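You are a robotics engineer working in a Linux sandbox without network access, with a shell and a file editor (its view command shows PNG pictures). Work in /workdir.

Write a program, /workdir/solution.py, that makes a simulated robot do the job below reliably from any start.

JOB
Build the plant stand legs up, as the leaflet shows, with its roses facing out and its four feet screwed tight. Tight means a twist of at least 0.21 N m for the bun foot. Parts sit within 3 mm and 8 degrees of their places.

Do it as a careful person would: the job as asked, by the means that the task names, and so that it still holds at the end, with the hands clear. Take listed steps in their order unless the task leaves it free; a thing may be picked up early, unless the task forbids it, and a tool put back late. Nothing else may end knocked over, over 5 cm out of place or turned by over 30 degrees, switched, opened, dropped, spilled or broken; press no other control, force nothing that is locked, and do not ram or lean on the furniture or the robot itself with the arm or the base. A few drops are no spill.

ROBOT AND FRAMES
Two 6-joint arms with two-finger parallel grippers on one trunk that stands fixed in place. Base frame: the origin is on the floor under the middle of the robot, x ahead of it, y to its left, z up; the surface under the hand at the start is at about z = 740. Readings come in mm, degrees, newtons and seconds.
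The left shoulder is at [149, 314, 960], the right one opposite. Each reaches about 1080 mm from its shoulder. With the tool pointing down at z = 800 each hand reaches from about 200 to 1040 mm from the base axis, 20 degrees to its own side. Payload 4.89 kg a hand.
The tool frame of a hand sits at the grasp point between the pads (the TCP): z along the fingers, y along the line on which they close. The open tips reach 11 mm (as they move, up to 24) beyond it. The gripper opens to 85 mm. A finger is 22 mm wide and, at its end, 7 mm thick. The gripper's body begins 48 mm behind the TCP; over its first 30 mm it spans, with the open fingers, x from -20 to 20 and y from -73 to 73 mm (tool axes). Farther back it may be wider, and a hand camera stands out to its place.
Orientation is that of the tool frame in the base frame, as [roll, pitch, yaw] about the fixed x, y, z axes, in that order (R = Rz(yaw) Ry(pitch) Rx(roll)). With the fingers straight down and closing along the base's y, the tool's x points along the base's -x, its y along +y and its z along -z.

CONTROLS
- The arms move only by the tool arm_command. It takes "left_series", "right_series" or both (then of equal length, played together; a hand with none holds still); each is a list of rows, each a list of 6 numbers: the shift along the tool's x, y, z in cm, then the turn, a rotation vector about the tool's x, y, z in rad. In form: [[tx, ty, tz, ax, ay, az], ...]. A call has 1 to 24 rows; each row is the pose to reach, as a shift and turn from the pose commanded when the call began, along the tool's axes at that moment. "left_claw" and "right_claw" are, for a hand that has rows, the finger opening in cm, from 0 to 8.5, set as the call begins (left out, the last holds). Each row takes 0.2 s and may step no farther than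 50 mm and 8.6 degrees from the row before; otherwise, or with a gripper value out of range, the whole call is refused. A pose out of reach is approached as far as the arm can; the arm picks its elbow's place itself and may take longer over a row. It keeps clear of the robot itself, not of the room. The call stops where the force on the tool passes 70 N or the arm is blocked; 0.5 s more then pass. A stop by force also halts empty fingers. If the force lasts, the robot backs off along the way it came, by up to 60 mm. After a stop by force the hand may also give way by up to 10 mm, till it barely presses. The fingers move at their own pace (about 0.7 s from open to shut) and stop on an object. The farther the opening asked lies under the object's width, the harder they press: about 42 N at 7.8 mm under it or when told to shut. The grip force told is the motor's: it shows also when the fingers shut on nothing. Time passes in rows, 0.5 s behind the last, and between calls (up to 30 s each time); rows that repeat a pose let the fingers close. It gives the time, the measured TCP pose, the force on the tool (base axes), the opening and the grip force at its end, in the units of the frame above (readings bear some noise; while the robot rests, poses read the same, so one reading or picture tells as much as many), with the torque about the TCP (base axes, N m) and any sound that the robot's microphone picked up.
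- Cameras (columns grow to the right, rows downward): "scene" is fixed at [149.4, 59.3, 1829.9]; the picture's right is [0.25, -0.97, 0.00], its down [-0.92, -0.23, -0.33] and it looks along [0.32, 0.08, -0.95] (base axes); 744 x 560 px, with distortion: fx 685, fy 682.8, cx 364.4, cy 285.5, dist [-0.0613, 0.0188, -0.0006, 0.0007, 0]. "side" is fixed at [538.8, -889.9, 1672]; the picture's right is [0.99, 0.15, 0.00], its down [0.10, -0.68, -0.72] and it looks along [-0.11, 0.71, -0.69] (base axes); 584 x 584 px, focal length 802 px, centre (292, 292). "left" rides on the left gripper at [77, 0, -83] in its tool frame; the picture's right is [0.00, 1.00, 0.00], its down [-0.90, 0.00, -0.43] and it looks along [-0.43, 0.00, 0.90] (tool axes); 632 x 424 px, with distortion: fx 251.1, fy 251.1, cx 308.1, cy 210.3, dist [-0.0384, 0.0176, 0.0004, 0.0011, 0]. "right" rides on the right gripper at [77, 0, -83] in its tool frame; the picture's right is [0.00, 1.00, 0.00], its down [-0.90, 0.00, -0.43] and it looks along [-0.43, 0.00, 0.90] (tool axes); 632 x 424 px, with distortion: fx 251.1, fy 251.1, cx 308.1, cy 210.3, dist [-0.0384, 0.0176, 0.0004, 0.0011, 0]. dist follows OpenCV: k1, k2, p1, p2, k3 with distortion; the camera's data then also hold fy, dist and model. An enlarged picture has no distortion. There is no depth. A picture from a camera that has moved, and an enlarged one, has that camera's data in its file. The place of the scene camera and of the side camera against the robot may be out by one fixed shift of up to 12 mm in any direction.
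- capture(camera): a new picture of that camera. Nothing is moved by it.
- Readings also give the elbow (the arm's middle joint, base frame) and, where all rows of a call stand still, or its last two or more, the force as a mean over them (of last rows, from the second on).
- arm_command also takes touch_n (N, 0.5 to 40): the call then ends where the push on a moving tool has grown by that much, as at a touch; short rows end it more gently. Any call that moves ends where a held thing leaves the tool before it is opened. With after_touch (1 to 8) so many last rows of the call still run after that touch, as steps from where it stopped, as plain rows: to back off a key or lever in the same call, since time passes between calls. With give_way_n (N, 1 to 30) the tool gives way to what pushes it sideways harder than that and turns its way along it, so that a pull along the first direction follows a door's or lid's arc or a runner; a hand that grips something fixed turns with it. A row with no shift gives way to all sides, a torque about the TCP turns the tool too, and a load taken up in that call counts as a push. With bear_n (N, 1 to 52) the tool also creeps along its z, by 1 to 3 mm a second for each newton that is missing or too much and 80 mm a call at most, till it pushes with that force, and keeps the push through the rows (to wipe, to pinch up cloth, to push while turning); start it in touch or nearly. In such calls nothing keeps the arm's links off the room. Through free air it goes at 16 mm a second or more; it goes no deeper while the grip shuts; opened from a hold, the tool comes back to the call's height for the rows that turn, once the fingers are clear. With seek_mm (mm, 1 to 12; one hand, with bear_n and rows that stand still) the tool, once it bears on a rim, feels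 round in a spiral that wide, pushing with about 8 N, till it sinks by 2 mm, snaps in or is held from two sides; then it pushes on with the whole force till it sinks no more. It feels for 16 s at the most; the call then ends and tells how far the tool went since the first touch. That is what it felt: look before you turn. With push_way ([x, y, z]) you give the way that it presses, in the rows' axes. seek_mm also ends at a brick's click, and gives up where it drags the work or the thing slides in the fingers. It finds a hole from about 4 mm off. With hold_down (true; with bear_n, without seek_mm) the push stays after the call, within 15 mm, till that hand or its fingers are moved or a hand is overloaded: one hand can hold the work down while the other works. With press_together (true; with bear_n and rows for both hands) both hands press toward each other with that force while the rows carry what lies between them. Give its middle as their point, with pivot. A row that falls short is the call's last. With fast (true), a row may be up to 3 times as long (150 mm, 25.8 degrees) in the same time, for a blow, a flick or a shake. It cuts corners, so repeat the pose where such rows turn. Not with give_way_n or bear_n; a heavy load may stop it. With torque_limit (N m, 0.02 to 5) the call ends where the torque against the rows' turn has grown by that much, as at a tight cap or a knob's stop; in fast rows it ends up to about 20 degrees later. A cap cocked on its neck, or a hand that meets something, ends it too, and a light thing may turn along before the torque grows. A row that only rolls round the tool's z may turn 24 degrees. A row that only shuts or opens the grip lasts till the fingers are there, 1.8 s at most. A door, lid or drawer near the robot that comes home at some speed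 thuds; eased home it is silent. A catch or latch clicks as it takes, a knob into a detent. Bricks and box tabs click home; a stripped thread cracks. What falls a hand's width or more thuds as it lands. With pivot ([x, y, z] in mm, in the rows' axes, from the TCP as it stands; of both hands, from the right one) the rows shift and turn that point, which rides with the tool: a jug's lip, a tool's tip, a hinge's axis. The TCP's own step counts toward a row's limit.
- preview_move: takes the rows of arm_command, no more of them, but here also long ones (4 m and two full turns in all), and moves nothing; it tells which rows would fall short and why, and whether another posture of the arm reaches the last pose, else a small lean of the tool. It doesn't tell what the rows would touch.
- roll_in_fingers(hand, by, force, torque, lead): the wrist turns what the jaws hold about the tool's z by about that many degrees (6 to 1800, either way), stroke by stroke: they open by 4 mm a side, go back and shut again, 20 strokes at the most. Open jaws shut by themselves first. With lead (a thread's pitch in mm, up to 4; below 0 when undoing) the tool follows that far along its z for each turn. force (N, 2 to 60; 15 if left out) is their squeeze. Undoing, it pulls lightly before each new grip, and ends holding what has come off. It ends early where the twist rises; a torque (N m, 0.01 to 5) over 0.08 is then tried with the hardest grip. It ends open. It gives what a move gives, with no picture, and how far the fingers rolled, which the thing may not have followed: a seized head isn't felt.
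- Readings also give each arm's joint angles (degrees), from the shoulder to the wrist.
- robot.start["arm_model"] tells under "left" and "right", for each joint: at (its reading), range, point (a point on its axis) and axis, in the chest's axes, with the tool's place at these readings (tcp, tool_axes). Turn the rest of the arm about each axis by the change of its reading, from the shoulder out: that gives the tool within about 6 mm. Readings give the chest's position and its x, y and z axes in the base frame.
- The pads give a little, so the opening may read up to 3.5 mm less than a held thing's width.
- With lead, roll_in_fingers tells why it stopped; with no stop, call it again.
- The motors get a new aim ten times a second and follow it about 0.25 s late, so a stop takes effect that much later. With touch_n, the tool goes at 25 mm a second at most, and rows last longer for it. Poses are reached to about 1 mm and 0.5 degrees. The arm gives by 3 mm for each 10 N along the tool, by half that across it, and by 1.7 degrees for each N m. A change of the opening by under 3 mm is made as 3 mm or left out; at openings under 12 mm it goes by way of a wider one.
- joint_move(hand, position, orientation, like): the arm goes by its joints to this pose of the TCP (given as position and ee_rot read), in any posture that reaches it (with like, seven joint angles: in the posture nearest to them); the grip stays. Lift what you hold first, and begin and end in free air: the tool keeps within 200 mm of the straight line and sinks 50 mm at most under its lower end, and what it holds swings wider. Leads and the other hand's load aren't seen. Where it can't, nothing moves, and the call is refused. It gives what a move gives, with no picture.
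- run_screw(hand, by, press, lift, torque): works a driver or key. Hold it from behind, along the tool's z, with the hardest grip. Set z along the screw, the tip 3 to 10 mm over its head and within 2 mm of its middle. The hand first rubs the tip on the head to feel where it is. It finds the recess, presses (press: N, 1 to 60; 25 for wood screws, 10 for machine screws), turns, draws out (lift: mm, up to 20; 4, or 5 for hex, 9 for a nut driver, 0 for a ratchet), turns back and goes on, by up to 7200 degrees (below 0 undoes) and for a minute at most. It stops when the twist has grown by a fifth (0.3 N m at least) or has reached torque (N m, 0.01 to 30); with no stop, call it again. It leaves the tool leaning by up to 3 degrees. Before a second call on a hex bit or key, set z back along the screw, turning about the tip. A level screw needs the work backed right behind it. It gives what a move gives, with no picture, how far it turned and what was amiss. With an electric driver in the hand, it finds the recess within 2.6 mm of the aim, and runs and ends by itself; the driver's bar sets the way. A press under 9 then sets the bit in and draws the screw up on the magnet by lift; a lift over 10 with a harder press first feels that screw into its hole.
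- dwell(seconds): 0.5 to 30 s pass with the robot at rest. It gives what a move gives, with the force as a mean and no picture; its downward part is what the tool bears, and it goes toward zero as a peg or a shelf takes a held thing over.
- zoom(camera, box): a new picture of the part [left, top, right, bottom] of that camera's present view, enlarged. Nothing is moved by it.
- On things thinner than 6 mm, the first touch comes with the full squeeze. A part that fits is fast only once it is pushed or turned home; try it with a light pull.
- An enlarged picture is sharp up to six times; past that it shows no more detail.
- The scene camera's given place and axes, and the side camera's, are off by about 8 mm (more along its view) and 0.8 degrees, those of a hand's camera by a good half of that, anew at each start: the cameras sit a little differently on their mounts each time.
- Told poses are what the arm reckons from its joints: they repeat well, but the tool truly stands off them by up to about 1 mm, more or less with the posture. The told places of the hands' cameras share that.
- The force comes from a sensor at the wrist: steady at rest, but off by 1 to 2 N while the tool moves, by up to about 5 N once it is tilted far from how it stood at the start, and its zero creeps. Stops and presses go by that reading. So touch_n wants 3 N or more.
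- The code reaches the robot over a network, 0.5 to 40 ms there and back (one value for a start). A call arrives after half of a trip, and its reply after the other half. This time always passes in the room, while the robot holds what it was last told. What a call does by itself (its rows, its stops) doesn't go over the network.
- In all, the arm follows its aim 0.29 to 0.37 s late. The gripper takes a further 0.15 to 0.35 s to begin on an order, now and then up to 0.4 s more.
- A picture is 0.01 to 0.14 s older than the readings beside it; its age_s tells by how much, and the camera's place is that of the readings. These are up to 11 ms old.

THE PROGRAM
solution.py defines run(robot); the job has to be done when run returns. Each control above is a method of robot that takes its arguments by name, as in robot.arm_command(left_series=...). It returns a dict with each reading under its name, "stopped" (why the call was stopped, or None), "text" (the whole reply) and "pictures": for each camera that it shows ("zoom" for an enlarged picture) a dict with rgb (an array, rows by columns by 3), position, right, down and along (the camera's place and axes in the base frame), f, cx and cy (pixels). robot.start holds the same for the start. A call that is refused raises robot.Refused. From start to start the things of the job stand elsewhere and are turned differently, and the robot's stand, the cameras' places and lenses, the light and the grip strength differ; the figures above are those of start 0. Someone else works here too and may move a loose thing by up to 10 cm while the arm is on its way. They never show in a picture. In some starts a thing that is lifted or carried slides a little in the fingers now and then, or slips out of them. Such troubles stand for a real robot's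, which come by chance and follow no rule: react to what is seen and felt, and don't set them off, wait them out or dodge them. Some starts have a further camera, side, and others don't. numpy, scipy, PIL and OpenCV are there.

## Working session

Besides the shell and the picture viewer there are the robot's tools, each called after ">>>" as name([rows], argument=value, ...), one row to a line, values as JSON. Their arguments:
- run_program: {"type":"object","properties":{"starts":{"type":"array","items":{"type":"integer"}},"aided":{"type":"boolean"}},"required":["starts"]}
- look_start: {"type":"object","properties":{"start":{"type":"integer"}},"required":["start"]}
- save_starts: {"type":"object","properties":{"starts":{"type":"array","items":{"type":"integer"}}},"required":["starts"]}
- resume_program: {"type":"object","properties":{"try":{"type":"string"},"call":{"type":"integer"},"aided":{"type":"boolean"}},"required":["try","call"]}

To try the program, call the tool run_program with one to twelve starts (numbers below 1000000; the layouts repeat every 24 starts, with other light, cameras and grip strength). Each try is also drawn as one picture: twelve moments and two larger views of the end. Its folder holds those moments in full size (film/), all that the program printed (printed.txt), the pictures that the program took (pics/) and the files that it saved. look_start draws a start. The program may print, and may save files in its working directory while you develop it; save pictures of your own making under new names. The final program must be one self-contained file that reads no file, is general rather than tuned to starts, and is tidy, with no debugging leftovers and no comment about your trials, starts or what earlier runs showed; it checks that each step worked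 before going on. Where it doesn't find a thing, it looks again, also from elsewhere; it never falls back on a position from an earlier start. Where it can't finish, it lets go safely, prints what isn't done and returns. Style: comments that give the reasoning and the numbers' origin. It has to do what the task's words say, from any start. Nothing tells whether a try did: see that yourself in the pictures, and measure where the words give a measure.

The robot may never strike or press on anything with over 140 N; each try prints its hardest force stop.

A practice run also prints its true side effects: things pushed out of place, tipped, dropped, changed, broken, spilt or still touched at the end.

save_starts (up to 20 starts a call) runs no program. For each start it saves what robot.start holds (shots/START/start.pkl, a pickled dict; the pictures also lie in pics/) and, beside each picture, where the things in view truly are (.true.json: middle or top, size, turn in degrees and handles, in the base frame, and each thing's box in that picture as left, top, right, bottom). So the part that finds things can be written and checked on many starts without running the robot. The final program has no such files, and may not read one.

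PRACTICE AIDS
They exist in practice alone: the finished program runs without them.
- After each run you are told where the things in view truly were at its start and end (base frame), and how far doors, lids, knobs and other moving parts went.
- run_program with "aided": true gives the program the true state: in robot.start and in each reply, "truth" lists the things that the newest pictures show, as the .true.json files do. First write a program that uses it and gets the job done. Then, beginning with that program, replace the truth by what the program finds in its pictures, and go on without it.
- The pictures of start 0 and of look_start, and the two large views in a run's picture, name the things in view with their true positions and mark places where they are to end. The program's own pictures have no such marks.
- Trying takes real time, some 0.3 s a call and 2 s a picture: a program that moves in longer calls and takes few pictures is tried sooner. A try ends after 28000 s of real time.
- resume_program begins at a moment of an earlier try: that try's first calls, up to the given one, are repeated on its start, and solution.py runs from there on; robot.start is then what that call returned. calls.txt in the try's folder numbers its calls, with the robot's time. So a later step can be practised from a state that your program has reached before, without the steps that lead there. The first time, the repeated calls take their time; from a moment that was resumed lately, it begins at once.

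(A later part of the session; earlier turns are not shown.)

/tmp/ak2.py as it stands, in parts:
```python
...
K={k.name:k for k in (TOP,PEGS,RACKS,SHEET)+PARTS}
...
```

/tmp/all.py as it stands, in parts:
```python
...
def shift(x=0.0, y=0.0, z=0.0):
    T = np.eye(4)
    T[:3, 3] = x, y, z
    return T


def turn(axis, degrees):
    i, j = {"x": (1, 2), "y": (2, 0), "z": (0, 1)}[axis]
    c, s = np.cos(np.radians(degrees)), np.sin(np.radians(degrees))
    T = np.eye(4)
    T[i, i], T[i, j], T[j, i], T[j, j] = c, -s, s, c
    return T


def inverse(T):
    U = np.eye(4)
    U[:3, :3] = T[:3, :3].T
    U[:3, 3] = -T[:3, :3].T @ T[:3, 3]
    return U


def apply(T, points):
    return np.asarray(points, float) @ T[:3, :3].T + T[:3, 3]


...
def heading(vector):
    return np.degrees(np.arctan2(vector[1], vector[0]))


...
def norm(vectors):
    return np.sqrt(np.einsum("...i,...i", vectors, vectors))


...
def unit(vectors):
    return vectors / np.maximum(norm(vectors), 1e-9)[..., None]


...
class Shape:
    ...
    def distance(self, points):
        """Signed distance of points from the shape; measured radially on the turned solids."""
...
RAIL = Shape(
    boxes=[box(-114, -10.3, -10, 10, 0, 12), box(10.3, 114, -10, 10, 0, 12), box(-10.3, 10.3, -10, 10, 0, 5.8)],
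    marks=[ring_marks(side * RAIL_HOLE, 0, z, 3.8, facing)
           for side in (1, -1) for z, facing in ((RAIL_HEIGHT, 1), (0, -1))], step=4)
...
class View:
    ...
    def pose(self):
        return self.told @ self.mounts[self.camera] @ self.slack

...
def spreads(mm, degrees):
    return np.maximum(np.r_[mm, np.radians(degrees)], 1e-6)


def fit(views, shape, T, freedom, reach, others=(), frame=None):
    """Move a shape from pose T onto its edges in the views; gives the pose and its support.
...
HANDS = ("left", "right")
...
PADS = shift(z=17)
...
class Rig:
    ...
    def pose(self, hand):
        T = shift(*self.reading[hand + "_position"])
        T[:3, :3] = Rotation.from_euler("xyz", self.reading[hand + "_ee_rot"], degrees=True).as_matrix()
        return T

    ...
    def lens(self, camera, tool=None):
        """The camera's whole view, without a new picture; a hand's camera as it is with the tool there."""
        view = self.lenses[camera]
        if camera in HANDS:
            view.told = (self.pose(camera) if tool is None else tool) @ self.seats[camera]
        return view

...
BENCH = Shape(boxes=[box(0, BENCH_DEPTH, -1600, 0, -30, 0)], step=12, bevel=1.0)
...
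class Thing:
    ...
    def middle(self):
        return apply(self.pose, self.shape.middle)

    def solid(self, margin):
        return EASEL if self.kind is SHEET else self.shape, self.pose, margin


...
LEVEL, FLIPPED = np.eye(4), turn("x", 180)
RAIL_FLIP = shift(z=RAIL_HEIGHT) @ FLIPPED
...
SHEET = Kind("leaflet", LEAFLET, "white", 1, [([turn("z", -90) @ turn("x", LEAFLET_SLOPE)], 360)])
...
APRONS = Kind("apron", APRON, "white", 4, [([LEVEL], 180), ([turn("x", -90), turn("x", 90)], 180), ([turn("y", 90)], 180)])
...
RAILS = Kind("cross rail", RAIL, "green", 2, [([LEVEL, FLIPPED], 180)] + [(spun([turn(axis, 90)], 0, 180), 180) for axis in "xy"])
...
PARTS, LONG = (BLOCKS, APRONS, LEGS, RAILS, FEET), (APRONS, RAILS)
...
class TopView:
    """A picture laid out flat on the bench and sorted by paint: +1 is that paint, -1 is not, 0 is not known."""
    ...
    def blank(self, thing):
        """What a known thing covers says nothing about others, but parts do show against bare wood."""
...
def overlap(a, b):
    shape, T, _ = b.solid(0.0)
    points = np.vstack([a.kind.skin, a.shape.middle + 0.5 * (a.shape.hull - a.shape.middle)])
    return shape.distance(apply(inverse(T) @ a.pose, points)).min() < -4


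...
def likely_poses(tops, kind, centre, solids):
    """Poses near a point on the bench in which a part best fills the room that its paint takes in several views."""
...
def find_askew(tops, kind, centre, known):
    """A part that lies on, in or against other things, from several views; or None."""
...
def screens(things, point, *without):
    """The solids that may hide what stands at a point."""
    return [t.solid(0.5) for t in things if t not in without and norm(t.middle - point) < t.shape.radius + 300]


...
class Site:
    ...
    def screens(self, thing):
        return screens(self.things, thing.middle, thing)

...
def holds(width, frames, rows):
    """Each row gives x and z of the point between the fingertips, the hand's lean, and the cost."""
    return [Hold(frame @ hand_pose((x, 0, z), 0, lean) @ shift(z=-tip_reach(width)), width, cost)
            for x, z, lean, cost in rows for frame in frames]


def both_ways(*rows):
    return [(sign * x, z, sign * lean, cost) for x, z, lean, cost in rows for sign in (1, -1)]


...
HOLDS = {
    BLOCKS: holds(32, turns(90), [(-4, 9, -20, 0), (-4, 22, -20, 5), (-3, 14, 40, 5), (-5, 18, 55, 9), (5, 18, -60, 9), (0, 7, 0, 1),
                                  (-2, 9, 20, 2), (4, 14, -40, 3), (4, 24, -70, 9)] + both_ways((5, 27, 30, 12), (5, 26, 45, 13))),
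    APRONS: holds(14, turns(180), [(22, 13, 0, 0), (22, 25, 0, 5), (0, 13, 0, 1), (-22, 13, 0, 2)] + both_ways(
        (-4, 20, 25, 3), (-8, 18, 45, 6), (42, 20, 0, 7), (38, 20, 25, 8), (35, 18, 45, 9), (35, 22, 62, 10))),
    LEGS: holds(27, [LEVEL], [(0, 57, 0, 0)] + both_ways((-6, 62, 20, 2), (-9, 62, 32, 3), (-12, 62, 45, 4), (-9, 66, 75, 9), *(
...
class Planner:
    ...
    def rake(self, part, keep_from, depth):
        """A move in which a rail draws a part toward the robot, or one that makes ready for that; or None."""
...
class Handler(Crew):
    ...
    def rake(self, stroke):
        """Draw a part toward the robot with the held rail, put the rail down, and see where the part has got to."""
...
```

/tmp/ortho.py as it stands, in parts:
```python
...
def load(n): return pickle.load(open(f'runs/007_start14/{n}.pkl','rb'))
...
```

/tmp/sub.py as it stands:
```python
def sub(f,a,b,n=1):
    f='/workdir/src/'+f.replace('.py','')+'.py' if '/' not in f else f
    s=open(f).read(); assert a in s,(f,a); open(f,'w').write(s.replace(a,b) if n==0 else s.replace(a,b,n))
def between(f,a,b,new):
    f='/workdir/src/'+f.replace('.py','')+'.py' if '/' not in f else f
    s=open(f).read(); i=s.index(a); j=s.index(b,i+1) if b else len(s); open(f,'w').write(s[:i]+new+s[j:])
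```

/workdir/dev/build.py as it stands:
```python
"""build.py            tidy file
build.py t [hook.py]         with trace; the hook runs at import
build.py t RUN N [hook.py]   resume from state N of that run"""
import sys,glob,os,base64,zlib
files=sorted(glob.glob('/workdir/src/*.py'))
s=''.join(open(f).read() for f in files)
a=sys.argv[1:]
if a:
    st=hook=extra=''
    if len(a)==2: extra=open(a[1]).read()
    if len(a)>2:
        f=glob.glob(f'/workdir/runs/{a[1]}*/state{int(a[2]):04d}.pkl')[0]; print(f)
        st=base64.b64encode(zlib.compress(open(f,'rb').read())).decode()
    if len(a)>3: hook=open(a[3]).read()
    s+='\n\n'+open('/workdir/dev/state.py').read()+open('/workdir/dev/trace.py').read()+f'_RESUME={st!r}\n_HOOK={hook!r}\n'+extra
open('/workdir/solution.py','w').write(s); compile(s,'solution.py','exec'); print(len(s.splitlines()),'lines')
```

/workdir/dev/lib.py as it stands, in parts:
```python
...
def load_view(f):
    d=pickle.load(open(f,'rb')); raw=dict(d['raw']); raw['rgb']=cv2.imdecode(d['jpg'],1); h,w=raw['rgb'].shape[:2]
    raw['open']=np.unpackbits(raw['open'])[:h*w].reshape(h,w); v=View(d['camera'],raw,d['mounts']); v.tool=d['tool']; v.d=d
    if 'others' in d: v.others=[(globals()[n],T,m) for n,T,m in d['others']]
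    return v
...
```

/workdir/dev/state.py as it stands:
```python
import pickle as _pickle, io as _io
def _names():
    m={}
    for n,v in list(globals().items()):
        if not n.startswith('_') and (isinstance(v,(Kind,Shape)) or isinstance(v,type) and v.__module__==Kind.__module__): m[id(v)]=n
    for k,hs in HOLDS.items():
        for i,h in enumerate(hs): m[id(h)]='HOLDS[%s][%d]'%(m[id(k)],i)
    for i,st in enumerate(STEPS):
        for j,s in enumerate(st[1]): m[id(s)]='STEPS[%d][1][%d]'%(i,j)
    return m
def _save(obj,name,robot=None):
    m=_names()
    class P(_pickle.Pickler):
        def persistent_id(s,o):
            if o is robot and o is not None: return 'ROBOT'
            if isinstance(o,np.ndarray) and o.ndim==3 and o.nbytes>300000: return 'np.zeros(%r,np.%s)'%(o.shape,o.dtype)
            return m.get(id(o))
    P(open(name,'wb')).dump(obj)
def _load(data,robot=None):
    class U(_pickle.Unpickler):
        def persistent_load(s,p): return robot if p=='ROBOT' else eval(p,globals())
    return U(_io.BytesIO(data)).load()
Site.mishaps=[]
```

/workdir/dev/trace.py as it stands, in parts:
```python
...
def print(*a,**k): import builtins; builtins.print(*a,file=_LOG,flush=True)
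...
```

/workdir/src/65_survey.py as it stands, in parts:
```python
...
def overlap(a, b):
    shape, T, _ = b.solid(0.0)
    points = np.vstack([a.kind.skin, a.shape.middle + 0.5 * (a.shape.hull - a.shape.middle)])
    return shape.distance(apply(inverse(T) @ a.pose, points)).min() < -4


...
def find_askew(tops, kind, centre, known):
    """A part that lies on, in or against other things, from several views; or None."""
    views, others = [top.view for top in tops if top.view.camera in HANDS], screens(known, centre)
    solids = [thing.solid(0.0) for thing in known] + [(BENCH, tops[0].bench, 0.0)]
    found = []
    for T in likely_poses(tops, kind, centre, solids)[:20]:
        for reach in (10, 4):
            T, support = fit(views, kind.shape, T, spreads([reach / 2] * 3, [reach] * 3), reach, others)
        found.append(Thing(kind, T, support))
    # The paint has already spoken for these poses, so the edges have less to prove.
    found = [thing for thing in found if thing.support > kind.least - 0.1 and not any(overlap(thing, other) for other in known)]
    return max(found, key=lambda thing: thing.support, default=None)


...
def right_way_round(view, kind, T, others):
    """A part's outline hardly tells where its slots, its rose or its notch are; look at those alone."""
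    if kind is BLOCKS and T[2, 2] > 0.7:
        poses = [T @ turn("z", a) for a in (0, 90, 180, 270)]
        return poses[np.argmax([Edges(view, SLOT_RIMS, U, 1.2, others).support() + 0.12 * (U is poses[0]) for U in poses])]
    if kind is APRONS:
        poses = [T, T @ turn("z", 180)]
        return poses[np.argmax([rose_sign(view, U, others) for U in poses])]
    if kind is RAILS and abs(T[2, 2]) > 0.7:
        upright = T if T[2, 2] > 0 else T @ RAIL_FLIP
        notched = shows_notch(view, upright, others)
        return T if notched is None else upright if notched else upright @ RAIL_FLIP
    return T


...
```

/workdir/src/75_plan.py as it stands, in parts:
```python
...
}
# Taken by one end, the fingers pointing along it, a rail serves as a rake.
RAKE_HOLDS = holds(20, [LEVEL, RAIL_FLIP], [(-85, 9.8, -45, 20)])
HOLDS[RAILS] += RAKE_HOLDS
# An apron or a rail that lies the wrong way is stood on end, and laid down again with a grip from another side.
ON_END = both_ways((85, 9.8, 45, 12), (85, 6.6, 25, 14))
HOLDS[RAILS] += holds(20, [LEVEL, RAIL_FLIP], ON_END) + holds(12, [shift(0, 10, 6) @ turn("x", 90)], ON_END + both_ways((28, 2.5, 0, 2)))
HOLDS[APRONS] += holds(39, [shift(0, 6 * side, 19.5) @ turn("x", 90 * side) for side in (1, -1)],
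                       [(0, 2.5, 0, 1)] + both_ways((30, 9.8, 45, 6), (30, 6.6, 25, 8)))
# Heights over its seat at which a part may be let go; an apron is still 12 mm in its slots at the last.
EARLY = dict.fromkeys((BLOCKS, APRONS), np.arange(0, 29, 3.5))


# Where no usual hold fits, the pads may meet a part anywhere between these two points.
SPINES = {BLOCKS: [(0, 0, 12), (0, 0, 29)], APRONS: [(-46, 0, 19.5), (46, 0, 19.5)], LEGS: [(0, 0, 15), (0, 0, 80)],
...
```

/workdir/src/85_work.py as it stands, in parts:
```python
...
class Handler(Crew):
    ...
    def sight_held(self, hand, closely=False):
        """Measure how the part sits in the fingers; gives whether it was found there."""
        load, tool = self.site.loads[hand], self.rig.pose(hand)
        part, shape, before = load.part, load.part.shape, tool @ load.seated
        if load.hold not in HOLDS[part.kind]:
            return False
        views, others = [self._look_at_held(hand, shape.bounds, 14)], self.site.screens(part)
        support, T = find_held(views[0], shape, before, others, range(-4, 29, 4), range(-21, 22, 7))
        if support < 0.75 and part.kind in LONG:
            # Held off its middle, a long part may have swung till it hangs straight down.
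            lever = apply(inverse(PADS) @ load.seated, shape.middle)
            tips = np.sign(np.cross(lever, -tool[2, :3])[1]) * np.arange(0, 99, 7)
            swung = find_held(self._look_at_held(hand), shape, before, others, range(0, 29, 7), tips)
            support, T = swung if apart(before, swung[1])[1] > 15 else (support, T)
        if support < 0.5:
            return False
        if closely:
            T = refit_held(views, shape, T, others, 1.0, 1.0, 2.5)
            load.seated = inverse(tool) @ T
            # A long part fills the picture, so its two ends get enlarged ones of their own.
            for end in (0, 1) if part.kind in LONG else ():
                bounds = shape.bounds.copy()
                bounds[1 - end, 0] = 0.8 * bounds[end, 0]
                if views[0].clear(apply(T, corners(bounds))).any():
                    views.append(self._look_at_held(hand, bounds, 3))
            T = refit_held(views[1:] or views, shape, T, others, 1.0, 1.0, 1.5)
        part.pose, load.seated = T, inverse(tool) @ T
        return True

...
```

View /workdir/pics/m.png

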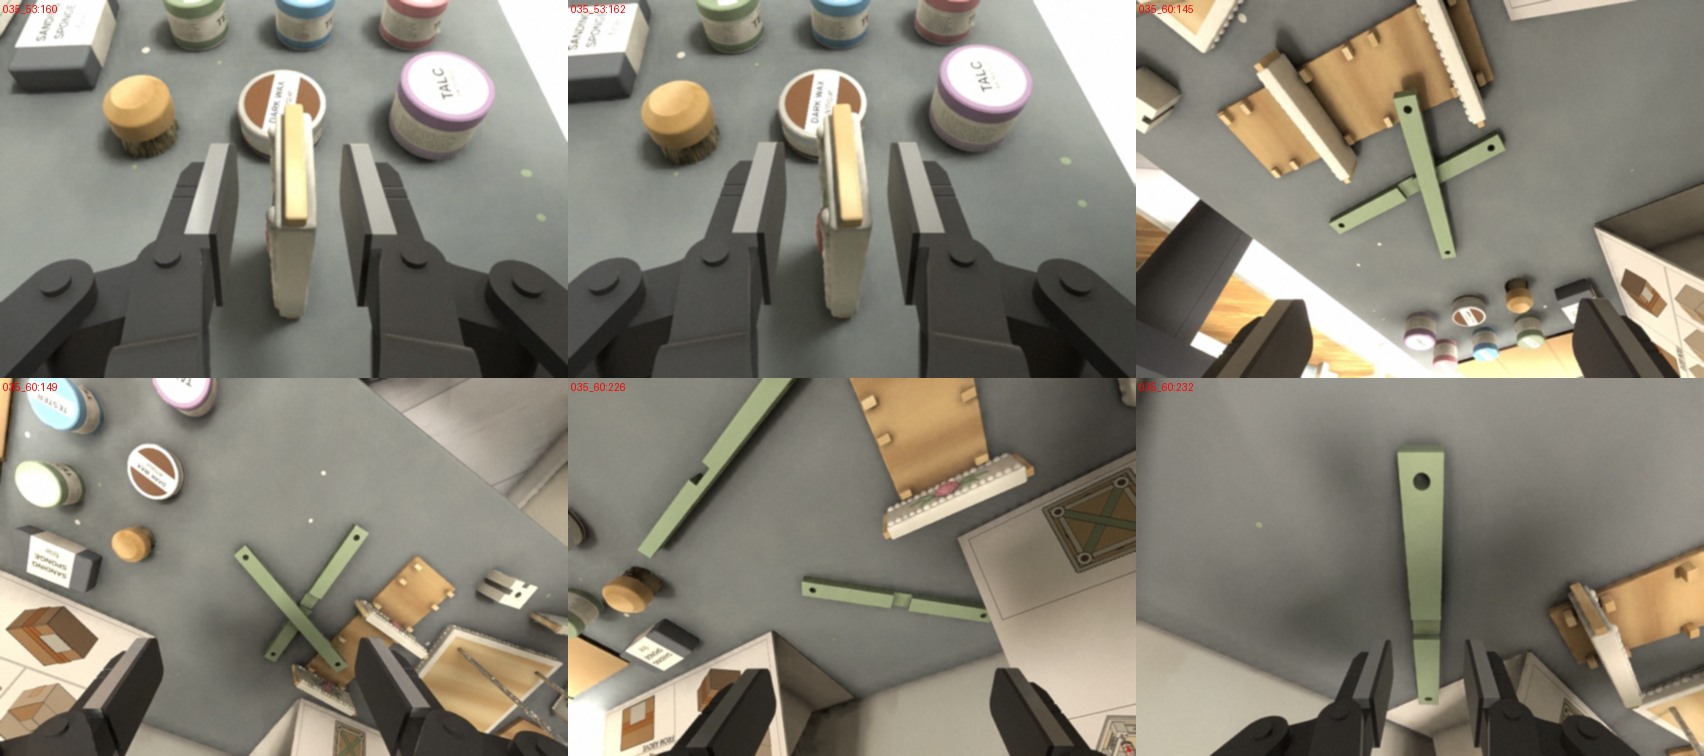

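```bash
cd /workdir && python3 - <<'E'
import sys; sys.path.insert(0,'/tmp')
from sub import *
between('75_plan','# Taken by one end, the fingers pointing','# Heights over its seat','''# An apron or a rail that lies the wrong way is stood on end, and laid down again with a grip from another side.
# The camera had better be over the part, since it would see it end-on from the other side.
BY_THE_END = [(-85, 9.8, -45, 20), (-85, 6.6, -25, 22), (85, 9.8, 45, 25), (85, 6.6, 25, 27)]
# Taken by one end, the fingers pointing along it, a rail also serves as a rake.
RAKE_HOLDS = holds(20, [LEVEL, RAIL_FLIP], BY_THE_END[:1])
HOLDS[RAILS] += RAKE_HOLDS + holds(20, [LEVEL, RAIL_FLIP], BY_THE_END[1:])
HOLDS[RAILS] += holds(12, [shift(0, 10, 6) @ turn("x", 90)], BY_THE_END + both_ways((28, 2.5, 0, 2)))
HOLDS[APRONS] += holds(39, [shift(0, 6 * side, 19.5) @ turn("x", 90 * side) for side in (1, -1)],
                       [(0, 2.5, 0, 1), (-30, 9.8, -45, 6), (-30, 6.6, -25, 8), (30, 9.8, 45, 11), (30, 6.6, 25, 13)])
''')
sub('85_work','''        if load.hold not in HOLDS[part.kind]:
            return False
''','''        end_on = part.kind in LONG and abs(before[:3, 0] @ unit(self.rig.lens(hand).eye - (tool @ PADS)[:3, 3])) > 0.85
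        if load.hold not in HOLDS[part.kind] or end_on and not closely:
            # Such a picture would mislead more often than the part slides.
            return False
''')
sub('65_survey','''    if kind is APRONS:
        poses = [T, T @ turn("z", 180)]
''','''    if kind is APRONS and abs(T[2, 0]) < 0.7:
        # Face down, an apron lies on its rose, which is 4 mm thick.
        poses = [T, T @ shift(y=-4 * (abs(T[2, 1]) > 0.7)) @ turn("z", 180)]
''')
E
cat /tmp/ak.py | head -40; ls runs/035_start60/state* | tr '\n' ' ' | sed 's/runs.035_start60.//g'
```

```text
import sys; sys.path.insert(0,'/workdir/dev')
from lib import *
K={k.name:k for k in (TOP,PEGS,RACKS,SHEET)+PARTS}
for f in sorted(glob.glob('/workdir/runs/*/ask*.pkl')):
    d=pickle.load(open(f,'rb')); things=[Thing(K[n],T) for n,T in d['things']]
    miss=[t for t in d['truth'] or () for w in d['wanted'] if w.split()[-1] in t['name'] and not any(x.kind.name==w and norm(x.middle-t['centre'])<12 for x in things)]
    print(f.split('runs/')[1],d['views'],d['centre'].round(),d['wanted'],[(t['name'],np.round(t['centre']).tolist(),t['tilt'],round(norm((t['centre']-d['centre'])[:2]))) for t in miss])
state0131.pkl state0210.pkl state0232.pkl state0313.pkl 
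```

```bash
cd /workdir && cat /tmp/ak2.py | head -50; python3 /tmp/ak.py | tail -32 | cut -c1-220
```

```text
import sys; sys.path.insert(0,'/workdir/dev')
from lib import *
K={k.name:k for k in (TOP,PEGS,RACKS,SHEET)+PARTS}
def load_ask(f,kind):
    d=pickle.load(open(f,'rb')); things=[Thing(K[n],T) for n,T in d['things']]
    tr=[t for t in d['truth'] if kind.name.split()[-1] in t['name']]
    t=min(tr,key=lambda t:norm((t['centre']-d['centre'])[:2])+1000*(t['tilt']%180<3))
    things=[x for x in things if not(x.kind is kind and norm(x.middle-t['centre'])<40)]
    views=[load_view(os.path.dirname(f)+'/v%04d_search.pkl'%n) for n in d['views']]
    tops=[TopView(v,d['bench']) for v in views]
    for top in tops:
        for x in things: top.blank(x)
    return d,things,t,tops
if __name__=='__main__':
  ims=[]
  for a in sys.argv[2:]:
    kind=globals()[sys.argv[1]]; r,n=a.split(':'); d,things,t,tops=load_ask(glob.glob(f'/workdir/runs/{r}/ask{int(n):04d}.pkl')[0],kind)
    t0=time.time(); solids=[x.solid(0.) for x in things]+[(BENCH,d['bench'],0.)]
    P=likely_poses(tops,kind,d['centre'],solids); print(a,t['centre'],t['tilt'],len(P),[(apply(T,kind.shape.middle)-t['centre']).round().tolist() for T in P[:5]],round(time.time()-t0))
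    th=find_askew(tops,kind,d['centre'],things)
    print('  ->',th and (round(th.support,2),(th.middle-t['centre']).round(1),round(np.degrees(np.arccos(th.pose[2,2])))),round(time.time()-t0))
    T=th.pose if th else P[0] if P else None
    for top in tops[1:]: ims.append(overlay(top.view,[(kind.shape,T)] if T is not None else [],1))
  mont(ims,3)
034_start50/ask0500.pkl [487, 498, 500] [ 289. -827.  741.] [] []
034_start50/ask0518.pkl [509, 512, 514, 516, 518] [ 650. -639.  740.] ['apron'] []
034_start50/ask0534.pkl [525, 528, 530, 532, 534] [ 650. -639.  740.] ['apron'] []
034_start50/ask0543.pkl [525, 537, 539, 541, 543] [ 703. -456.  741.] ['apron'] []
034_start50/ask0554.pkl [525, 548, 550, 552, 554] [ 213. -764.  741.] ['apron'] []
034_start50/ask0563.pkl [525, 557, 559, 561, 563] [ 288. -826.  741.] ['apron'] []
034_start50/ask0572.pkl [525, 566, 568, 570, 572] [  527. -1026.   740.] ['apron'] []
034_start50/ask0581.pkl [525, 579, 581] [ 342. -703.  741.] [] []
034_start50/ask0598.pkl [590, 592, 594, 596, 598] [  527. -1026.   740.] ['apron'] []
034_start50/ask0607.pkl [590, 601, 603, 605, 607] [ 289. -827.  741.] ['apron'] []
034_start50/ask0612.pkl [590, 610, 612] [ 223. -770.  741.] [] []
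034_start50/ask0627.pkl [619, 621, 623, 625, 627] [  527. -1026.   740.] ['apron'] []
034_start50/ask0636.pkl [619, 630, 632, 634, 636] [ 289. -827.  741.] ['apron'] []
034_start50/ask0656.pkl [648, 650, 652, 654, 656] [  527. -1026.   740.] ['apron'] []
034_start50/ask0665.pkl [648, 659, 661, 663, 665] [ 289. -827.  741.] ['apron'] []
034_start50/ask0675.pkl [648, 669, 671, 673, 675] [ 650. -639.  740.] ['apron'] []
034_start50/ask0684.pkl [648, 678, 680, 682, 684] [ 535. -955.  741.] ['apron'] []
034_start50/ask0693.pkl [648, 689, 691, 693] [ 205. -757.  741.] [] []
034_start50/ask0708.pkl [700, 702, 704, 706, 708] [  527. -1026.   740.] ['apron'] []
034_start50/ask0717.pkl [700, 711, 713, 715, 717] [ 289. -826.  741.] ['apron'] []
034_start50/ask0722.pkl [700, 720, 722] [ 223. -769.  741.] [] []
034_start54/ask0774.pkl [766, 768, 770, 772, 774] [726. 361. 741.] ['cross rail'] []
034_start54/ask0783.pkl [766, 777, 779, 781, 783] [757. 425. 741.] ['cross rail'] []
035_start52/ask0220.pkl [212, 214, 216, 218, 220] [ 646. -177.  741.] ['cross rail'] [('cross rail', [642.0, -129.0, 759.0], 90, 48)]
035_start53/ask0068.pkl [64, 66, 68] [ 559. -268.  740.] [] []
035_start53/ask0088.pkl [82, 84, 86, 88] [ 528. -336.  740.] [] []
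035_start60/ask0151.pkl [142, 145, 147, 149, 151] [734.  -4. 741.] ['cross rail'] [('cross rail', [749.0, 55.0, 757.0], 174, 61)]
035_start60/ask0160.pkl [142, 154, 156, 158, 160] [781. 117. 741.] ['cross rail'] [('cross rail', [749.0, 55.0, 757.0], 174, 70)]
035_start60/ask0230.pkl [221, 224, 226, 228, 230] [925.  57. 741.] ['cross rail'] [('cross rail', [930.0, 74.0, 748.0], 1, 17)]
035_start60/ask0252.pkl [243, 246, 248, 250, 252] [925.  56. 741.] ['cross rail'] [('cross rail', [930.0, 74.0, 748.0], 1, 18)]
035_start60/ask0264.pkl [243, 258, 260, 262, 264] [963. 110. 741.] ['cross rail'] [('cross rail', [930.0, 74.0, 748.0], 1, 49)]
035_start60/ask0281.pkl [243, 275, 277, 279, 281] [872.   8. 741.] ['cross rail'] [('cross rail', [930.0, 74.0, 748.0], 1, 88)]
```

```bash
cd /workdir && cat > /tmp/ak3.py <<'E'
import sys; sys.path.insert(0,'/workdir/dev'); sys.path.insert(0,'/tmp')
from ak2 import *
kind=RAILS; ims=[]
for a in sys.argv[1:]:
    r,n=a.split(':'); f=glob.glob(f'/workdir/runs/{r}/ask{int(n):04d}.pkl')[0]
    d=pickle.load(open(f,'rb')); things=[Thing(K[n],T) for n,T in d['things']]
    t=[t for t in d['truth'] if 'rail' in t['name'] and not any(x.kind is kind and norm(x.middle-t['centre'])<8 for x in things)][0]
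    tops=[TopView(load_view(os.path.dirname(f)+'/v%04d_search.pkl'%n),d['bench']) for n in d['views']]
    for top in tops:
        for x in things: top.blank(x)
    solids=[x.solid(0.) for x in things]+[(BENCH,d['bench'],0.)]
    P=likely_poses(tops,kind,d['centre'],solids); print(a,t['centre'],t['tilt'],len(P))
    views=[top.view for top in tops if top.view.camera in HANDS]; others=screens(things,d['centre'])
    for T in P[:20]:
        T0=T
        for reach in (10,4): T,s=fit(views,kind.shape,T,spreads([reach/2]*3,[reach]*3),reach,others)
        print((apply(T0,kind.shape.middle)-t['centre']).round(),T0[2,:3],'->',(apply(T,kind.shape.middle)-t['centre']).round(),T[2,:3],round(s,2),[o.kind.name for o in things if overlap(Thing(kind,T),o)])
E
python3 /tmp/ak3.py 035_start60:151 035_start60:230
```

```text
035_start60:151 [749.0, 55.0, 757.0] 174 18
[-3. -7.  2.] [-0.07  0.98 -0.19] -> [-3. -6.  4.] [-0.18  0.93 -0.32] 0.35 []
[-3. -8. -1.] [-0.06  0.99 -0.14] -> [-4. -7.  1.] [ 0.03  0.94 -0.33] 0.36 ['cross rail']
[-4. -9.  2.] [-0.09  0.97 -0.24] -> [-4. -9.  3.] [-0.18  0.93 -0.32] 0.35 []
[-1. -3. -1.] [-0.06 -0.98  0.21] -> [-3. -1. -2.] [-0.09 -0.93  0.35] 0.47 ['cross rail']
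[-2. -4.  3.] [-0.09  0.95 -0.3 ] -> [-2. -4.  5.] [-0.19  0.93 -0.32] 0.36 []
[-2. -4.  3.] [-0.1  -0.98  0.15] -> [-3. -5.  5.] [-0.01 -0.95  0.31] 0.36 []
[-2. -4.  4.] [-0.12 -0.97  0.23] -> [-2. -3.  5.] [-0.01 -0.95  0.31] 0.37 []
[1. 5. 3.] [-0.09  0.95 -0.31] -> [1. 7. 2.] [ 0.02  0.95 -0.33] 0.37 []
[-0.  1.  3.] [ 0.08 -0.98 -0.18] -> [-1. -1.  4.] [ 0.17 -0.93 -0.32] 0.39 []
[1. 6. 2.] [ 0.1  -0.99 -0.05] -> [5. 5. 1.] [ 0.28 -0.95  0.12] 0.27 ['cross rail']
[3. 9. 3.] [ 0.07  1.   -0.03] -> [3. 8. 1.] [ 0.15  0.97 -0.16] 0.3 ['cross rail']
[-3. -2.  5.] [0.11 0.99 0.  ] -> [ 2. -1.  4.] [ 0.25  0.95 -0.17] 0.29 []
[-0. -2.  4.] [ 0.11 -0.99 -0.1 ] -> [-2. -2.  5.] [ 0.02 -0.95 -0.31] 0.38 []
[-2. -0.  3.] [ 0.1  -0.99 -0.05] -> [ 2. -1.  3.] [ 0.26 -0.95  0.16] 0.28 []
[-4. -8.  3.] [ 0.11 -0.99 -0.08] -> [ 1. -7.  3.] [ 0.29 -0.95  0.13] 0.28 []
[ -7. -19.   2.] [-0.11 -0.96  0.26] -> [ -7. -17.   4.] [-0.18 -0.93  0.31] 0.33 []
[ -7. -14.   2.] [0.1  0.99 0.  ] -> [ -2. -13.   3.] [ 0.29  0.95 -0.14] 0.26 []
[ -6. -15.   3.] [ 0.09 -0.98 -0.2 ] -> [ -7. -17.   4.] [ 0.01 -0.95 -0.31] 0.33 []
035_start60:230 [930.0, 74.0, 748.0] 1 34
[-2.  0.  3.] [0.01 0.85 0.53] -> [-2. -0.  4.] [0.06 0.92 0.4 ] 0.27 ['leaflet']
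[-4. -2.  3.] [0.01 0.88 0.48] -> [-2. -4.  4.] [0.01 0.75 0.67] 0.42 ['leaflet']
[-2.  1.  3.] [0.01 0.85 0.53] -> [-3.  1.  4.] [0.08 0.96 0.28] 0.36 ['leaflet']
[-4. -2.  3.] [0.   0.83 0.56] -> [-2. -3.  2.] [0.01 0.84 0.54] 0.3 ['leaflet']
[-4. -2.  3.] [0.01 0.91 0.42] -> [-2. -3.  2.] [0.01 0.84 0.55] 0.28 ['leaflet']
[-4. -2.  3.] [-0.01  0.89  0.45] -> [-2. -3.  2.] [0.01 0.84 0.55] 0.28 ['leaflet']
[-4. -1.  4.] [0.   0.89 0.45] -> [-1. -2.  4.] [0.01 0.74 0.67] 0.42 ['leaflet']
[-3.  0.  6.] [0.01 0.87 0.5 ] -> [-2. -0.  8.] [0.1  0.77 0.63] 0.25 ['leaflet']
[-6. -5.  2.] [ 0.   -0.89 -0.45] -> [-8. -3.  4.] [ 0.08 -0.97 -0.24] 0.32 ['leaflet']
[-7. -4.  4.] [ 0.01  0.88 -0.48] -> [-4. -5.  3.] [-0.01  0.75 -0.66] 0.43 []
[-6. -5.  3.] [-0.01 -0.86 -0.51] -> [-3. -5.  4.] [-0.02 -0.75 -0.66] 0.41 []
[-3.  1.  2.] [ 0.   -0.91 -0.41] -> [-4.  1.  3.] [ 0.07 -0.97 -0.23] 0.37 ['leaflet']
[-7. -4.  5.] [ 0.01  0.9  -0.43] -> [-7. -2.  4.] [-0.08  0.97 -0.23] 0.33 ['leaflet']
[-5. -4.  4.] [ 0.02 -0.93 -0.38] -> [-3. -4.  4.] [-0.02 -0.75 -0.67] 0.4 []
[0. 4. 6.] [-0.05  0.97  0.24] -> [1. 1. 5.] [-0.05  0.74  0.67] 0.38 ['leaflet']
[-6. -3.  4.] [-0.02  0.87 -0.5 ] -> [-6. -1.  4.] [-0.07  0.97 -0.22] 0.33 ['leaflet']
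[-6. -5.  4.] [-0.   -0.83 -0.56] -> [-4. -5.  4.] [ 0.03 -0.74 -0.67] 0.38 ['leaflet']
[-5. -4.  3.] [-0.02 -0.95 -0.3 ] -> [-3. -4.  4.] [ 0.01 -0.75 -0.67] 0.43 ['leaflet']
[-4. -1.  4.] [ 0.02  0.87 -0.5 ] -> [-4.  1.  3.] [-0.07  0.97 -0.23] 0.37 ['leaflet']
[-7. -5.  4.] [ 0.01 -0.91 -0.42] -> [-8. -4.  4.] [ 0.13 -0.95 -0.27] 0.32 ['leaflet']
```

```bash
cd /workdir && python3 - <<'E'
import sys; sys.path.insert(0,'/tmp')
from sub import *
sub('65_survey','''    found = []
    for T in likely_poses(tops, kind, centre, solids)[:20]:
        for reach in (10, 4):''','''    found, starts = [], likely_poses(tops, kind, centre, solids)[:20]
    if kind is RAILS:
        # The paint shows how a rail points, but not how it is rolled.
        starts = [T @ shift(*RAIL.middle) @ turn("x", roll - heading(T[2, :0:-1])) @ shift(*-RAIL.middle)
                  for T in starts[:4] for roll in range(0, 360, 45)]
    for T in starts:
        for reach in (10, 4):''')
E
cat > /tmp/ak4.py <<'E'
import sys; sys.path.insert(0,'/workdir/dev'); sys.path.insert(0,'/tmp')
from ak2 import *
kind=RAILS
for f in sorted(glob.glob('/workdir/runs/*/ask*.pkl')):
    d=pickle.load(open(f,'rb')); things=[Thing(K[n],T) for n,T in d['things']]
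    if 'cross rail' not in d['wanted'] or not d['truth']: continue
    t=[t for t in d['truth'] if 'rail' in t['name'] and not any(x.kind is kind and norm(x.middle-t['centre'])<8 for x in things)]
    if not t: continue
    t=t[0]
    try: tops=[TopView(load_view(os.path.dirname(f)+'/v%04d_search.pkl'%n),d['bench']) for n in d['views']]
    except FileNotFoundError: continue
    for top in tops:
        for x in things: top.blank(x)
    th=find_askew(tops,kind,d['centre'],things)
    print(f[14:],t['centre'],t['tilt'],round(norm((t['centre']-d['centre'])[:2])),'->',th and (round(th.support,2),(th.middle-t['centre']).round(1),round(np.degrees(np.arccos(th.pose[2,2])))),flush=True)
E
OMP_NUM_THREADS=1 timeout 500 python3 /tmp/ak4.py
```

```text
035_start52/ask0220.pkl [642.0, -129.0, 759.0] 90 48 -> (0.75, array([ 1.4, -0.3,  1.5]), 92)
035_start60/ask0151.pkl [749.0, 55.0, 757.0] 174 61 -> (0.82, array([-2. , -1.3, -0.7]), 173)
035_start60/ask0160.pkl [749.0, 55.0, 757.0] 174 70 -> (0.81, array([-1.3, -1.7, -0.4]), 174)
035_start60/ask0230.pkl [930.0, 74.0, 748.0] 1 17 -> None
035_start60/ask0252.pkl [930.0, 74.0, 748.0] 1 18 -> None
035_start60/ask0264.pkl [930.0, 74.0, 748.0] 1 49 -> (0.69, array([-6.3, -6.7,  0.6]), 179)
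035_start60/ask0281.pkl [930.0, 74.0, 748.0] 1 88 -> None
```

```bash
cd /workdir && python3 - <<'E'
import sys; sys.path.insert(0,'/tmp')
from sub import *
sub('65_survey','''    shape, T, _ = b.solid(0.0)
    points = np.vstack([a.kind.skin, a.shape.middle + 0.5 * (a.shape.hull - a.shape.middle)])
    return shape.distance(apply(inverse(T) @ a.pose, points)).min() < -4
''','''    """Whether a thing cuts into another; an end of it may lie under the leaflet, but not its middle."""
    shape, T, _ = b.solid(0.0)
    points = np.vstack([a.kind.skin, a.shape.middle + 0.5 * (a.shape.hull - a.shape.middle)])
    return shape.distance(apply(inverse(T) @ a.pose, a.shape.middle[None] if b.kind is SHEET else points)).min() < -4
''')
E
OMP_NUM_THREADS=1 timeout 500 python3 /tmp/ak4.py; python3 dev/build.py t /tmp/hook_end.py
```

```text
035_start52/ask0220.pkl [642.0, -129.0, 759.0] 90 48 -> (0.75, array([ 1.4, -0.3,  1.5]), 92)
035_start60/ask0151.pkl [749.0, 55.0, 757.0] 174 61 -> (0.82, array([-2. , -1.3, -0.7]), 173)
035_start60/ask0160.pkl [749.0, 55.0, 757.0] 174 70 -> (0.81, array([-1.3, -1.7, -0.4]), 174)
035_start60/ask0230.pkl [930.0, 74.0, 748.0] 1 17 -> (0.75, array([-1.5, -1.4,  0.6]), 1)
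035_start60/ask0252.pkl [930.0, 74.0, 748.0] 1 18 -> (0.81, array([-1.3, -1.6,  0.6]), 1)
035_start60/ask0264.pkl [930.0, 74.0, 748.0] 1 49 -> (0.92, array([-0.9, -1.3, -0.1]), 1)
035_start60/ask0281.pkl [930.0, 74.0, 748.0] 1 88 -> (0.77, array([-0.1, -0.6, -1.3]), 1)
3007 lines
```

>>> run_program(starts=[52,53,60,62], aided=true)

```text
start 52: the program ran to its end; ended at 423 s after 232 calls; force stops 0; side effects: none; picture: runs/036_start52/film.png
truly, at the start (base frame, mm): stand top middle [758.0, 234.0, 828.0], turned 1.0 degrees; corner block middle [552.0, 432.0, 760.0], turned 92.0 degrees; rose apron middle [578.0, 242.0, 760.0], turned 153.0 degrees; turned leg middle [932.0, 459.0, 754.0], turned 97.0 degrees; corner block middle [558.0, 484.0, 760.0], turned -164.0 degrees; rose apron middle [762.0, -219.0, 760.0], turned -146.0 degrees; turned leg middle [613.0, 393.0, 787.0], turned 115.0 degrees; corner block middle [636.0, 449.0, 760.0], turned 179.0 degrees; rose apron middle [757.0, -41.0, 760.0], turned 180.0 degrees; turned leg middle [704.0, 433.0, 787.0], turned 66.0 degrees; corner block middle [604.0, 319.0, 760.0], turned 130.0 degrees; rose apron middle [777.0, 52.0, 766.0], turned -94.0 degrees; turned leg middle [633.0, 589.0, 787.0], turned -118.0 degrees; cross rail middle [626.0, -83.0, 746.0], turned -3.0 degrees; cross rail middle [709.0, -138.0, 746.0], turned -4.0 degrees; bun foot middle [670.0, 528.0, 753.0], turned 74.0 degrees
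truly, at the end (base frame, mm):

start 53: the program ran to its end; ended at 406 s after 219 calls; force stops 0; side effects: none; picture: runs/036_start53/film.png
truly, at the start (base frame, mm): stand top middle [702.0, 240.0, 828.0], turned -88.0 degrees; corner block middle [503.0, 253.0, 760.0], turned -82.0 degrees; rose apron middle [491.0, 37.0, 760.0], turned 80.0 degrees; turned leg middle [705.0, 380.0, 787.0], turned -171.0 degrees; corner block middle [624.0, 451.0, 760.0], turned 17.0 degrees; rose apron middle [640.0, 60.0, 766.0], turned -100.0 degrees; turned leg middle [517.0, 475.0, 787.0], turned -51.0 degrees; corner block middle [562.0, 390.0, 760.0], turned 32.0 degrees; rose apron middle [708.0, 48.0, 766.0], turned -100.0 degrees; turned leg middle [714.0, 475.0, 796.0], turned 165.0 degrees; corner block middle [505.0, 323.0, 760.0], turned -73.0 degrees; rose apron middle [777.0, 35.0, 766.0], turned -100.0 degrees; turned leg middle [881.0, 521.0, 787.0], turned -90.0 degrees; cross rail middle [727.0, -68.0, 746.0], turned 4.0 degrees; cross rail middle [729.0, -152.0, 746.0], turned -9.0 degrees; bun foot middle [744.0, 595.0, 753.0], turned 155.0 degrees
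truly, at the end (base frame, mm): stand top middle [702.0, 240.0, 828.0], turned -88.0 degrees; corner block middle [503.0, 253.0, 760.0], turned -82.0 degrees; rose apron middle [643.0, -230.0, 760.0], turned 0.0 degrees; turned leg middle [705.0, 380.0, 787.0], turned -171.0 degrees; corner block middle [624.0, 451.0, 760.0], turned 17.0 degrees; rose apron middle [640.0, 60.0, 766.0], turned -100.0 degrees; turned leg middle [517.0, 475.0, 787.0], turned -51.0 degrees; corner block middle [562.0, 390.0, 760.0], turned 32.0 degrees; rose apron middle [708.0, 48.0, 766.0], turned -100.0 degrees; turned leg middle [714.0, 475.0, 796.0], turned 165.0 degrees; corner block middle [505.0, 323.0, 760.0], turned -73.0 degrees; rose apron middle [777.0, 35.0, 766.0], turned -100.0 degrees; turned leg middle [881.0, 521.0, 787.0], turned -90.0 degrees; cross rail middle [727.0, -68.0, 746.0], turned 4.0 degrees; cross rail middle [793.0, -167.0, 746.0], turned -29.0 degrees; bun foot middle [744.0, 595.0, 753.0], turned 155.0 degrees

start 60: the program ran to its end; ended at 404 s after 228 calls; force stops 0; side effects: none; picture: runs/036_start60/film.png
truly, at the start (base frame, mm): stand top middle [735.0, 386.0, 828.0], turned -79.0 degrees; corner block middle [597.0, 619.0, 760.0], turned 72.0 degrees; rose apron middle [569.0, 417.0, 760.0], turned 108.0 degrees; turned leg middle [906.0, 628.0, 787.0], turned 78.0 degrees; corner block middle [539.0, 531.0, 760.0], turned 16.0 degrees; rose apron middle [698.0, 181.0, 766.0], turned -96.0 degrees; turned leg middle [661.0, 686.0, 787.0], turned -135.0 degrees; corner block middle [580.0, 271.0, 760.0], turned -168.0 degrees; rose apron middle [694.0, -32.0, 760.0], turned -11.0 degrees; turned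 leg middle [720.0, 690.0, 787.0], turned 152.0 degrees; corner block middle [815.0, 731.0, 760.0], turned 176.0 degrees; rose apron middle [837.0, 167.0, 766.0], turned -96.0 degrees; turned leg middle [669.0, 616.0, 787.0], turned -60.0 degrees; cross rail middle [726.0, 66.0, 746.0], turned 1.0 degrees; cross rail middle [776.0, 23.0, 746.0], turned 3.0 degrees; bun foot middle [530.0, 626.0, 753.0], turned 32.0 degrees
truly, at the end (base frame, mm): stand top middle [735.0, 386.0, 828.0], turned -79.0 degrees; corner block middle [597.0, 619.0, 760.0], turned 72.0 degrees; rose apron middle [569.0, 417.0, 760.0], turned 108.0 degrees; turned leg middle [906.0, 628.0, 787.0], turned 78.0 degrees; corner block middle [539.0, 531.0, 760.0], turned 16.0 degrees; rose apron middle [698.0, 181.0, 766.0], turned -96.0 degrees; turned leg middle [661.0, 686.0, 787.0], turned -135.0 degrees; corner block middle [580.0, 271.0, 760.0], turned -168.0 degrees; rose apron middle [640.0, 538.0, 760.0], turned 30.0 degrees; turned leg middle [720.0, 690.0, 787.0], turned 152.0 degrees; corner block middle [815.0, 731.0, 760.0], turned 176.0 degrees; rose apron middle [837.0, 167.0, 766.0], turned -96.0 degrees; turned leg middle [669.0, 616.0, 787.0], turned -60.0 degrees; cross rail middle [726.0, 66.0, 746.0], turned 1.0 degrees; cross rail middle [970.0, 29.0, 746.0], turned -30.0 degrees; bun foot middle [530.0, 626.0, 753.0], turned 32.0 degrees

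start 62: the program ran to its end; ended at 395 s after 220 calls; force stops 0; side effects: none; picture: runs/036_start62/film.png
truly, at the start (base frame, mm): stand top middle [764.0, 333.0, 828.0], turned -90.0 degrees; corner block middle [642.0, 478.0, 760.0], turned 35.0 degrees; rose apron middle [603.0, 141.0, 766.0], turned -92.0 degrees; turned leg middle [569.0, 621.0, 787.0], turned 79.0 degrees; corner block middle [561.0, 464.0, 760.0], turned -159.0 degrees; rose apron middle [673.0, 139.0, 766.0], turned -92.0 degrees; turned leg middle [591.0, 341.0, 787.0], turned -55.0 degrees; corner block middle [569.0, 259.0, 760.0], turned 133.0 degrees; rose apron middle [743.0, 137.0, 766.0], turned -92.0 degrees; turned leg middle [951.0, 696.0, 787.0], turned -53.0 degrees; corner block middle [720.0, 675.0, 760.0], turned 162.0 degrees; rose apron middle [813.0, 135.0, 766.0], turned -92.0 degrees; turned leg middle [875.0, 684.0, 787.0], turned -96.0 degrees; cross rail middle [747.0, 29.0, 746.0], turned -1.0 degrees; cross rail middle [646.0, -27.0, 746.0], turned 5.0 degrees; bun foot middle [627.0, 668.0, 753.0], turned 127.0 degrees
truly, at the end (base frame, mm): stand top middle [764.0, 333.0, 828.0], turned -90.0 degrees; corner block middle [642.0, 478.0, 760.0], turned 35.0 degrees; rose apron middle [837.0, -78.0, 760.0], turned 180.0 degrees; turned leg middle [569.0, 621.0, 787.0], turned 79.0 degrees; corner block middle [561.0, 464.0, 760.0], turned -159.0 degrees; rose apron middle [673.0, 139.0, 766.0], turned -92.0 degrees; turned leg middle [591.0, 341.0, 787.0], turned -55.0 degrees; corner block middle [569.0, 259.0, 760.0], turned 133.0 degrees; rose apron middle [743.0, 137.0, 766.0], turned -92.0 degrees; turned leg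 middle [951.0, 696.0, 787.0], turned -53.0 degrees; corner block middle [720.0, 675.0, 760.0], turned 162.0 degrees; rose apron middle [813.0, 135.0, 766.0], turned -92.0 degrees; turned leg middle [875.0, 684.0, 787.0], turned -96.0 degrees; cross rail middle [640.0, -126.0, 746.0], turned -150.0 degrees; cross rail middle [646.0, -27.0, 746.0], turned 5.0 degrees; bun foot middle [627.0, 668.0, 753.0], turned 127.0 degrees
```

```bash
cd /workdir && N=30 python3 dev/brief.py 036 | grep -v "set down\|NOTE apron to\|NOTE rail to\|  > \|Not done" | cut -c1-170; tail -22 runs/036_start52/log.txt | cut -c1-170
```

```text
== 036_start52
    c232 end cpu 41
== 036_start53
    c219 end cpu 39
== 036_start60
    c228 end cpu 36
== 036_start62
    c220 end cpu 34
 260 c181 PICK cross rail [ 866. -120.  751.] left lean -15 z 6 cost 2.1
 261 c183    fit RAIL 0.95 [ 0.5  0.3  0.   0.  -0.   0.1]
 269 c189    held 0.92 [-0.2  1.  -0.2  0.2]
 269 c189    sight True  slip 1.0 0.3 | true-taken [-1.5 -0.5 -0.7] true-est [-1.5 -1.7 -0.4] tilt true 90 est 89.9 taken 89.9
 269 c189 set down at [ 866. -114.  855.]
 279 c192    held 0.64 [-0.8 -1.7 -0.4  0.1]
 281 c193    held 0.72 [-0.8 -1.7 -0.4  0. ]
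 281 c193    sight True  slip 1.4 0.3 | true-taken [ 1.3  0.2 -1.1] true-est [ 2.   0.9 -0.2] tilt true 90 est 89.5 taken 89.5
 289 c200    fit RAIL 0.64 [ 0.1 -1.3  0.   0.  -0.  -0.5]
 289 c200 PICK cross rail [ 866. -120.  855.] left lean 155 z 5 cost 4.6
 294 c203    fit RAIL 0.91 [-1.9 -4.6 -0.1  0.  -0.2  0.3]
 294 c203 PICK cross rail [ 864. -125.  855.] left lean 155 z 5 cost 4.5
 296 c205    fit RAIL 0.89 [ 0.4  0.3  0.1  0.  -0.1  0.1]
 302 c211    held 0.95 [-0.8 -0.8 -0.7 -0.1]
 302 c211    sight True  slip 1.3 0.2 | true-taken [ 2.2 -1.1 -3. ] true-est [ 3.  -0.5 -2.4] tilt true 90 est 90.0 taken 89.9
 302 c211 set down at [ 866. -120.  753.]
 309 c214    held 0.90 [ 0.4  2.  -1.3  0.9]
 309 c214    sight True  slip 2.4 0.8 | true-taken [ 0.2  0.6 -2. ] true-est [ 0.2 -0.9  0.7] tilt true 179 est 0.8 taken 0.4
 317 c221    fit RAIL 0.96 [ 1.7  1.   0.1  0.   0.1 -0.2]
 328 c232 survey missing {} clutter 4 top[79] lea[66] boa[80] rac[48] blo[93, 96, 94, 83] apr[86, 93, 77, 76] leg[78, 73, 81, 61] rai[80, 76] foo[95, 96, 100, 98]
Not done; still to go on: 4 x corner block, 4 x apron, 4 x leg, 1 x cross rail, 1 x cross rail, 4 x bun foot
 329 c232 end cpu 41
```

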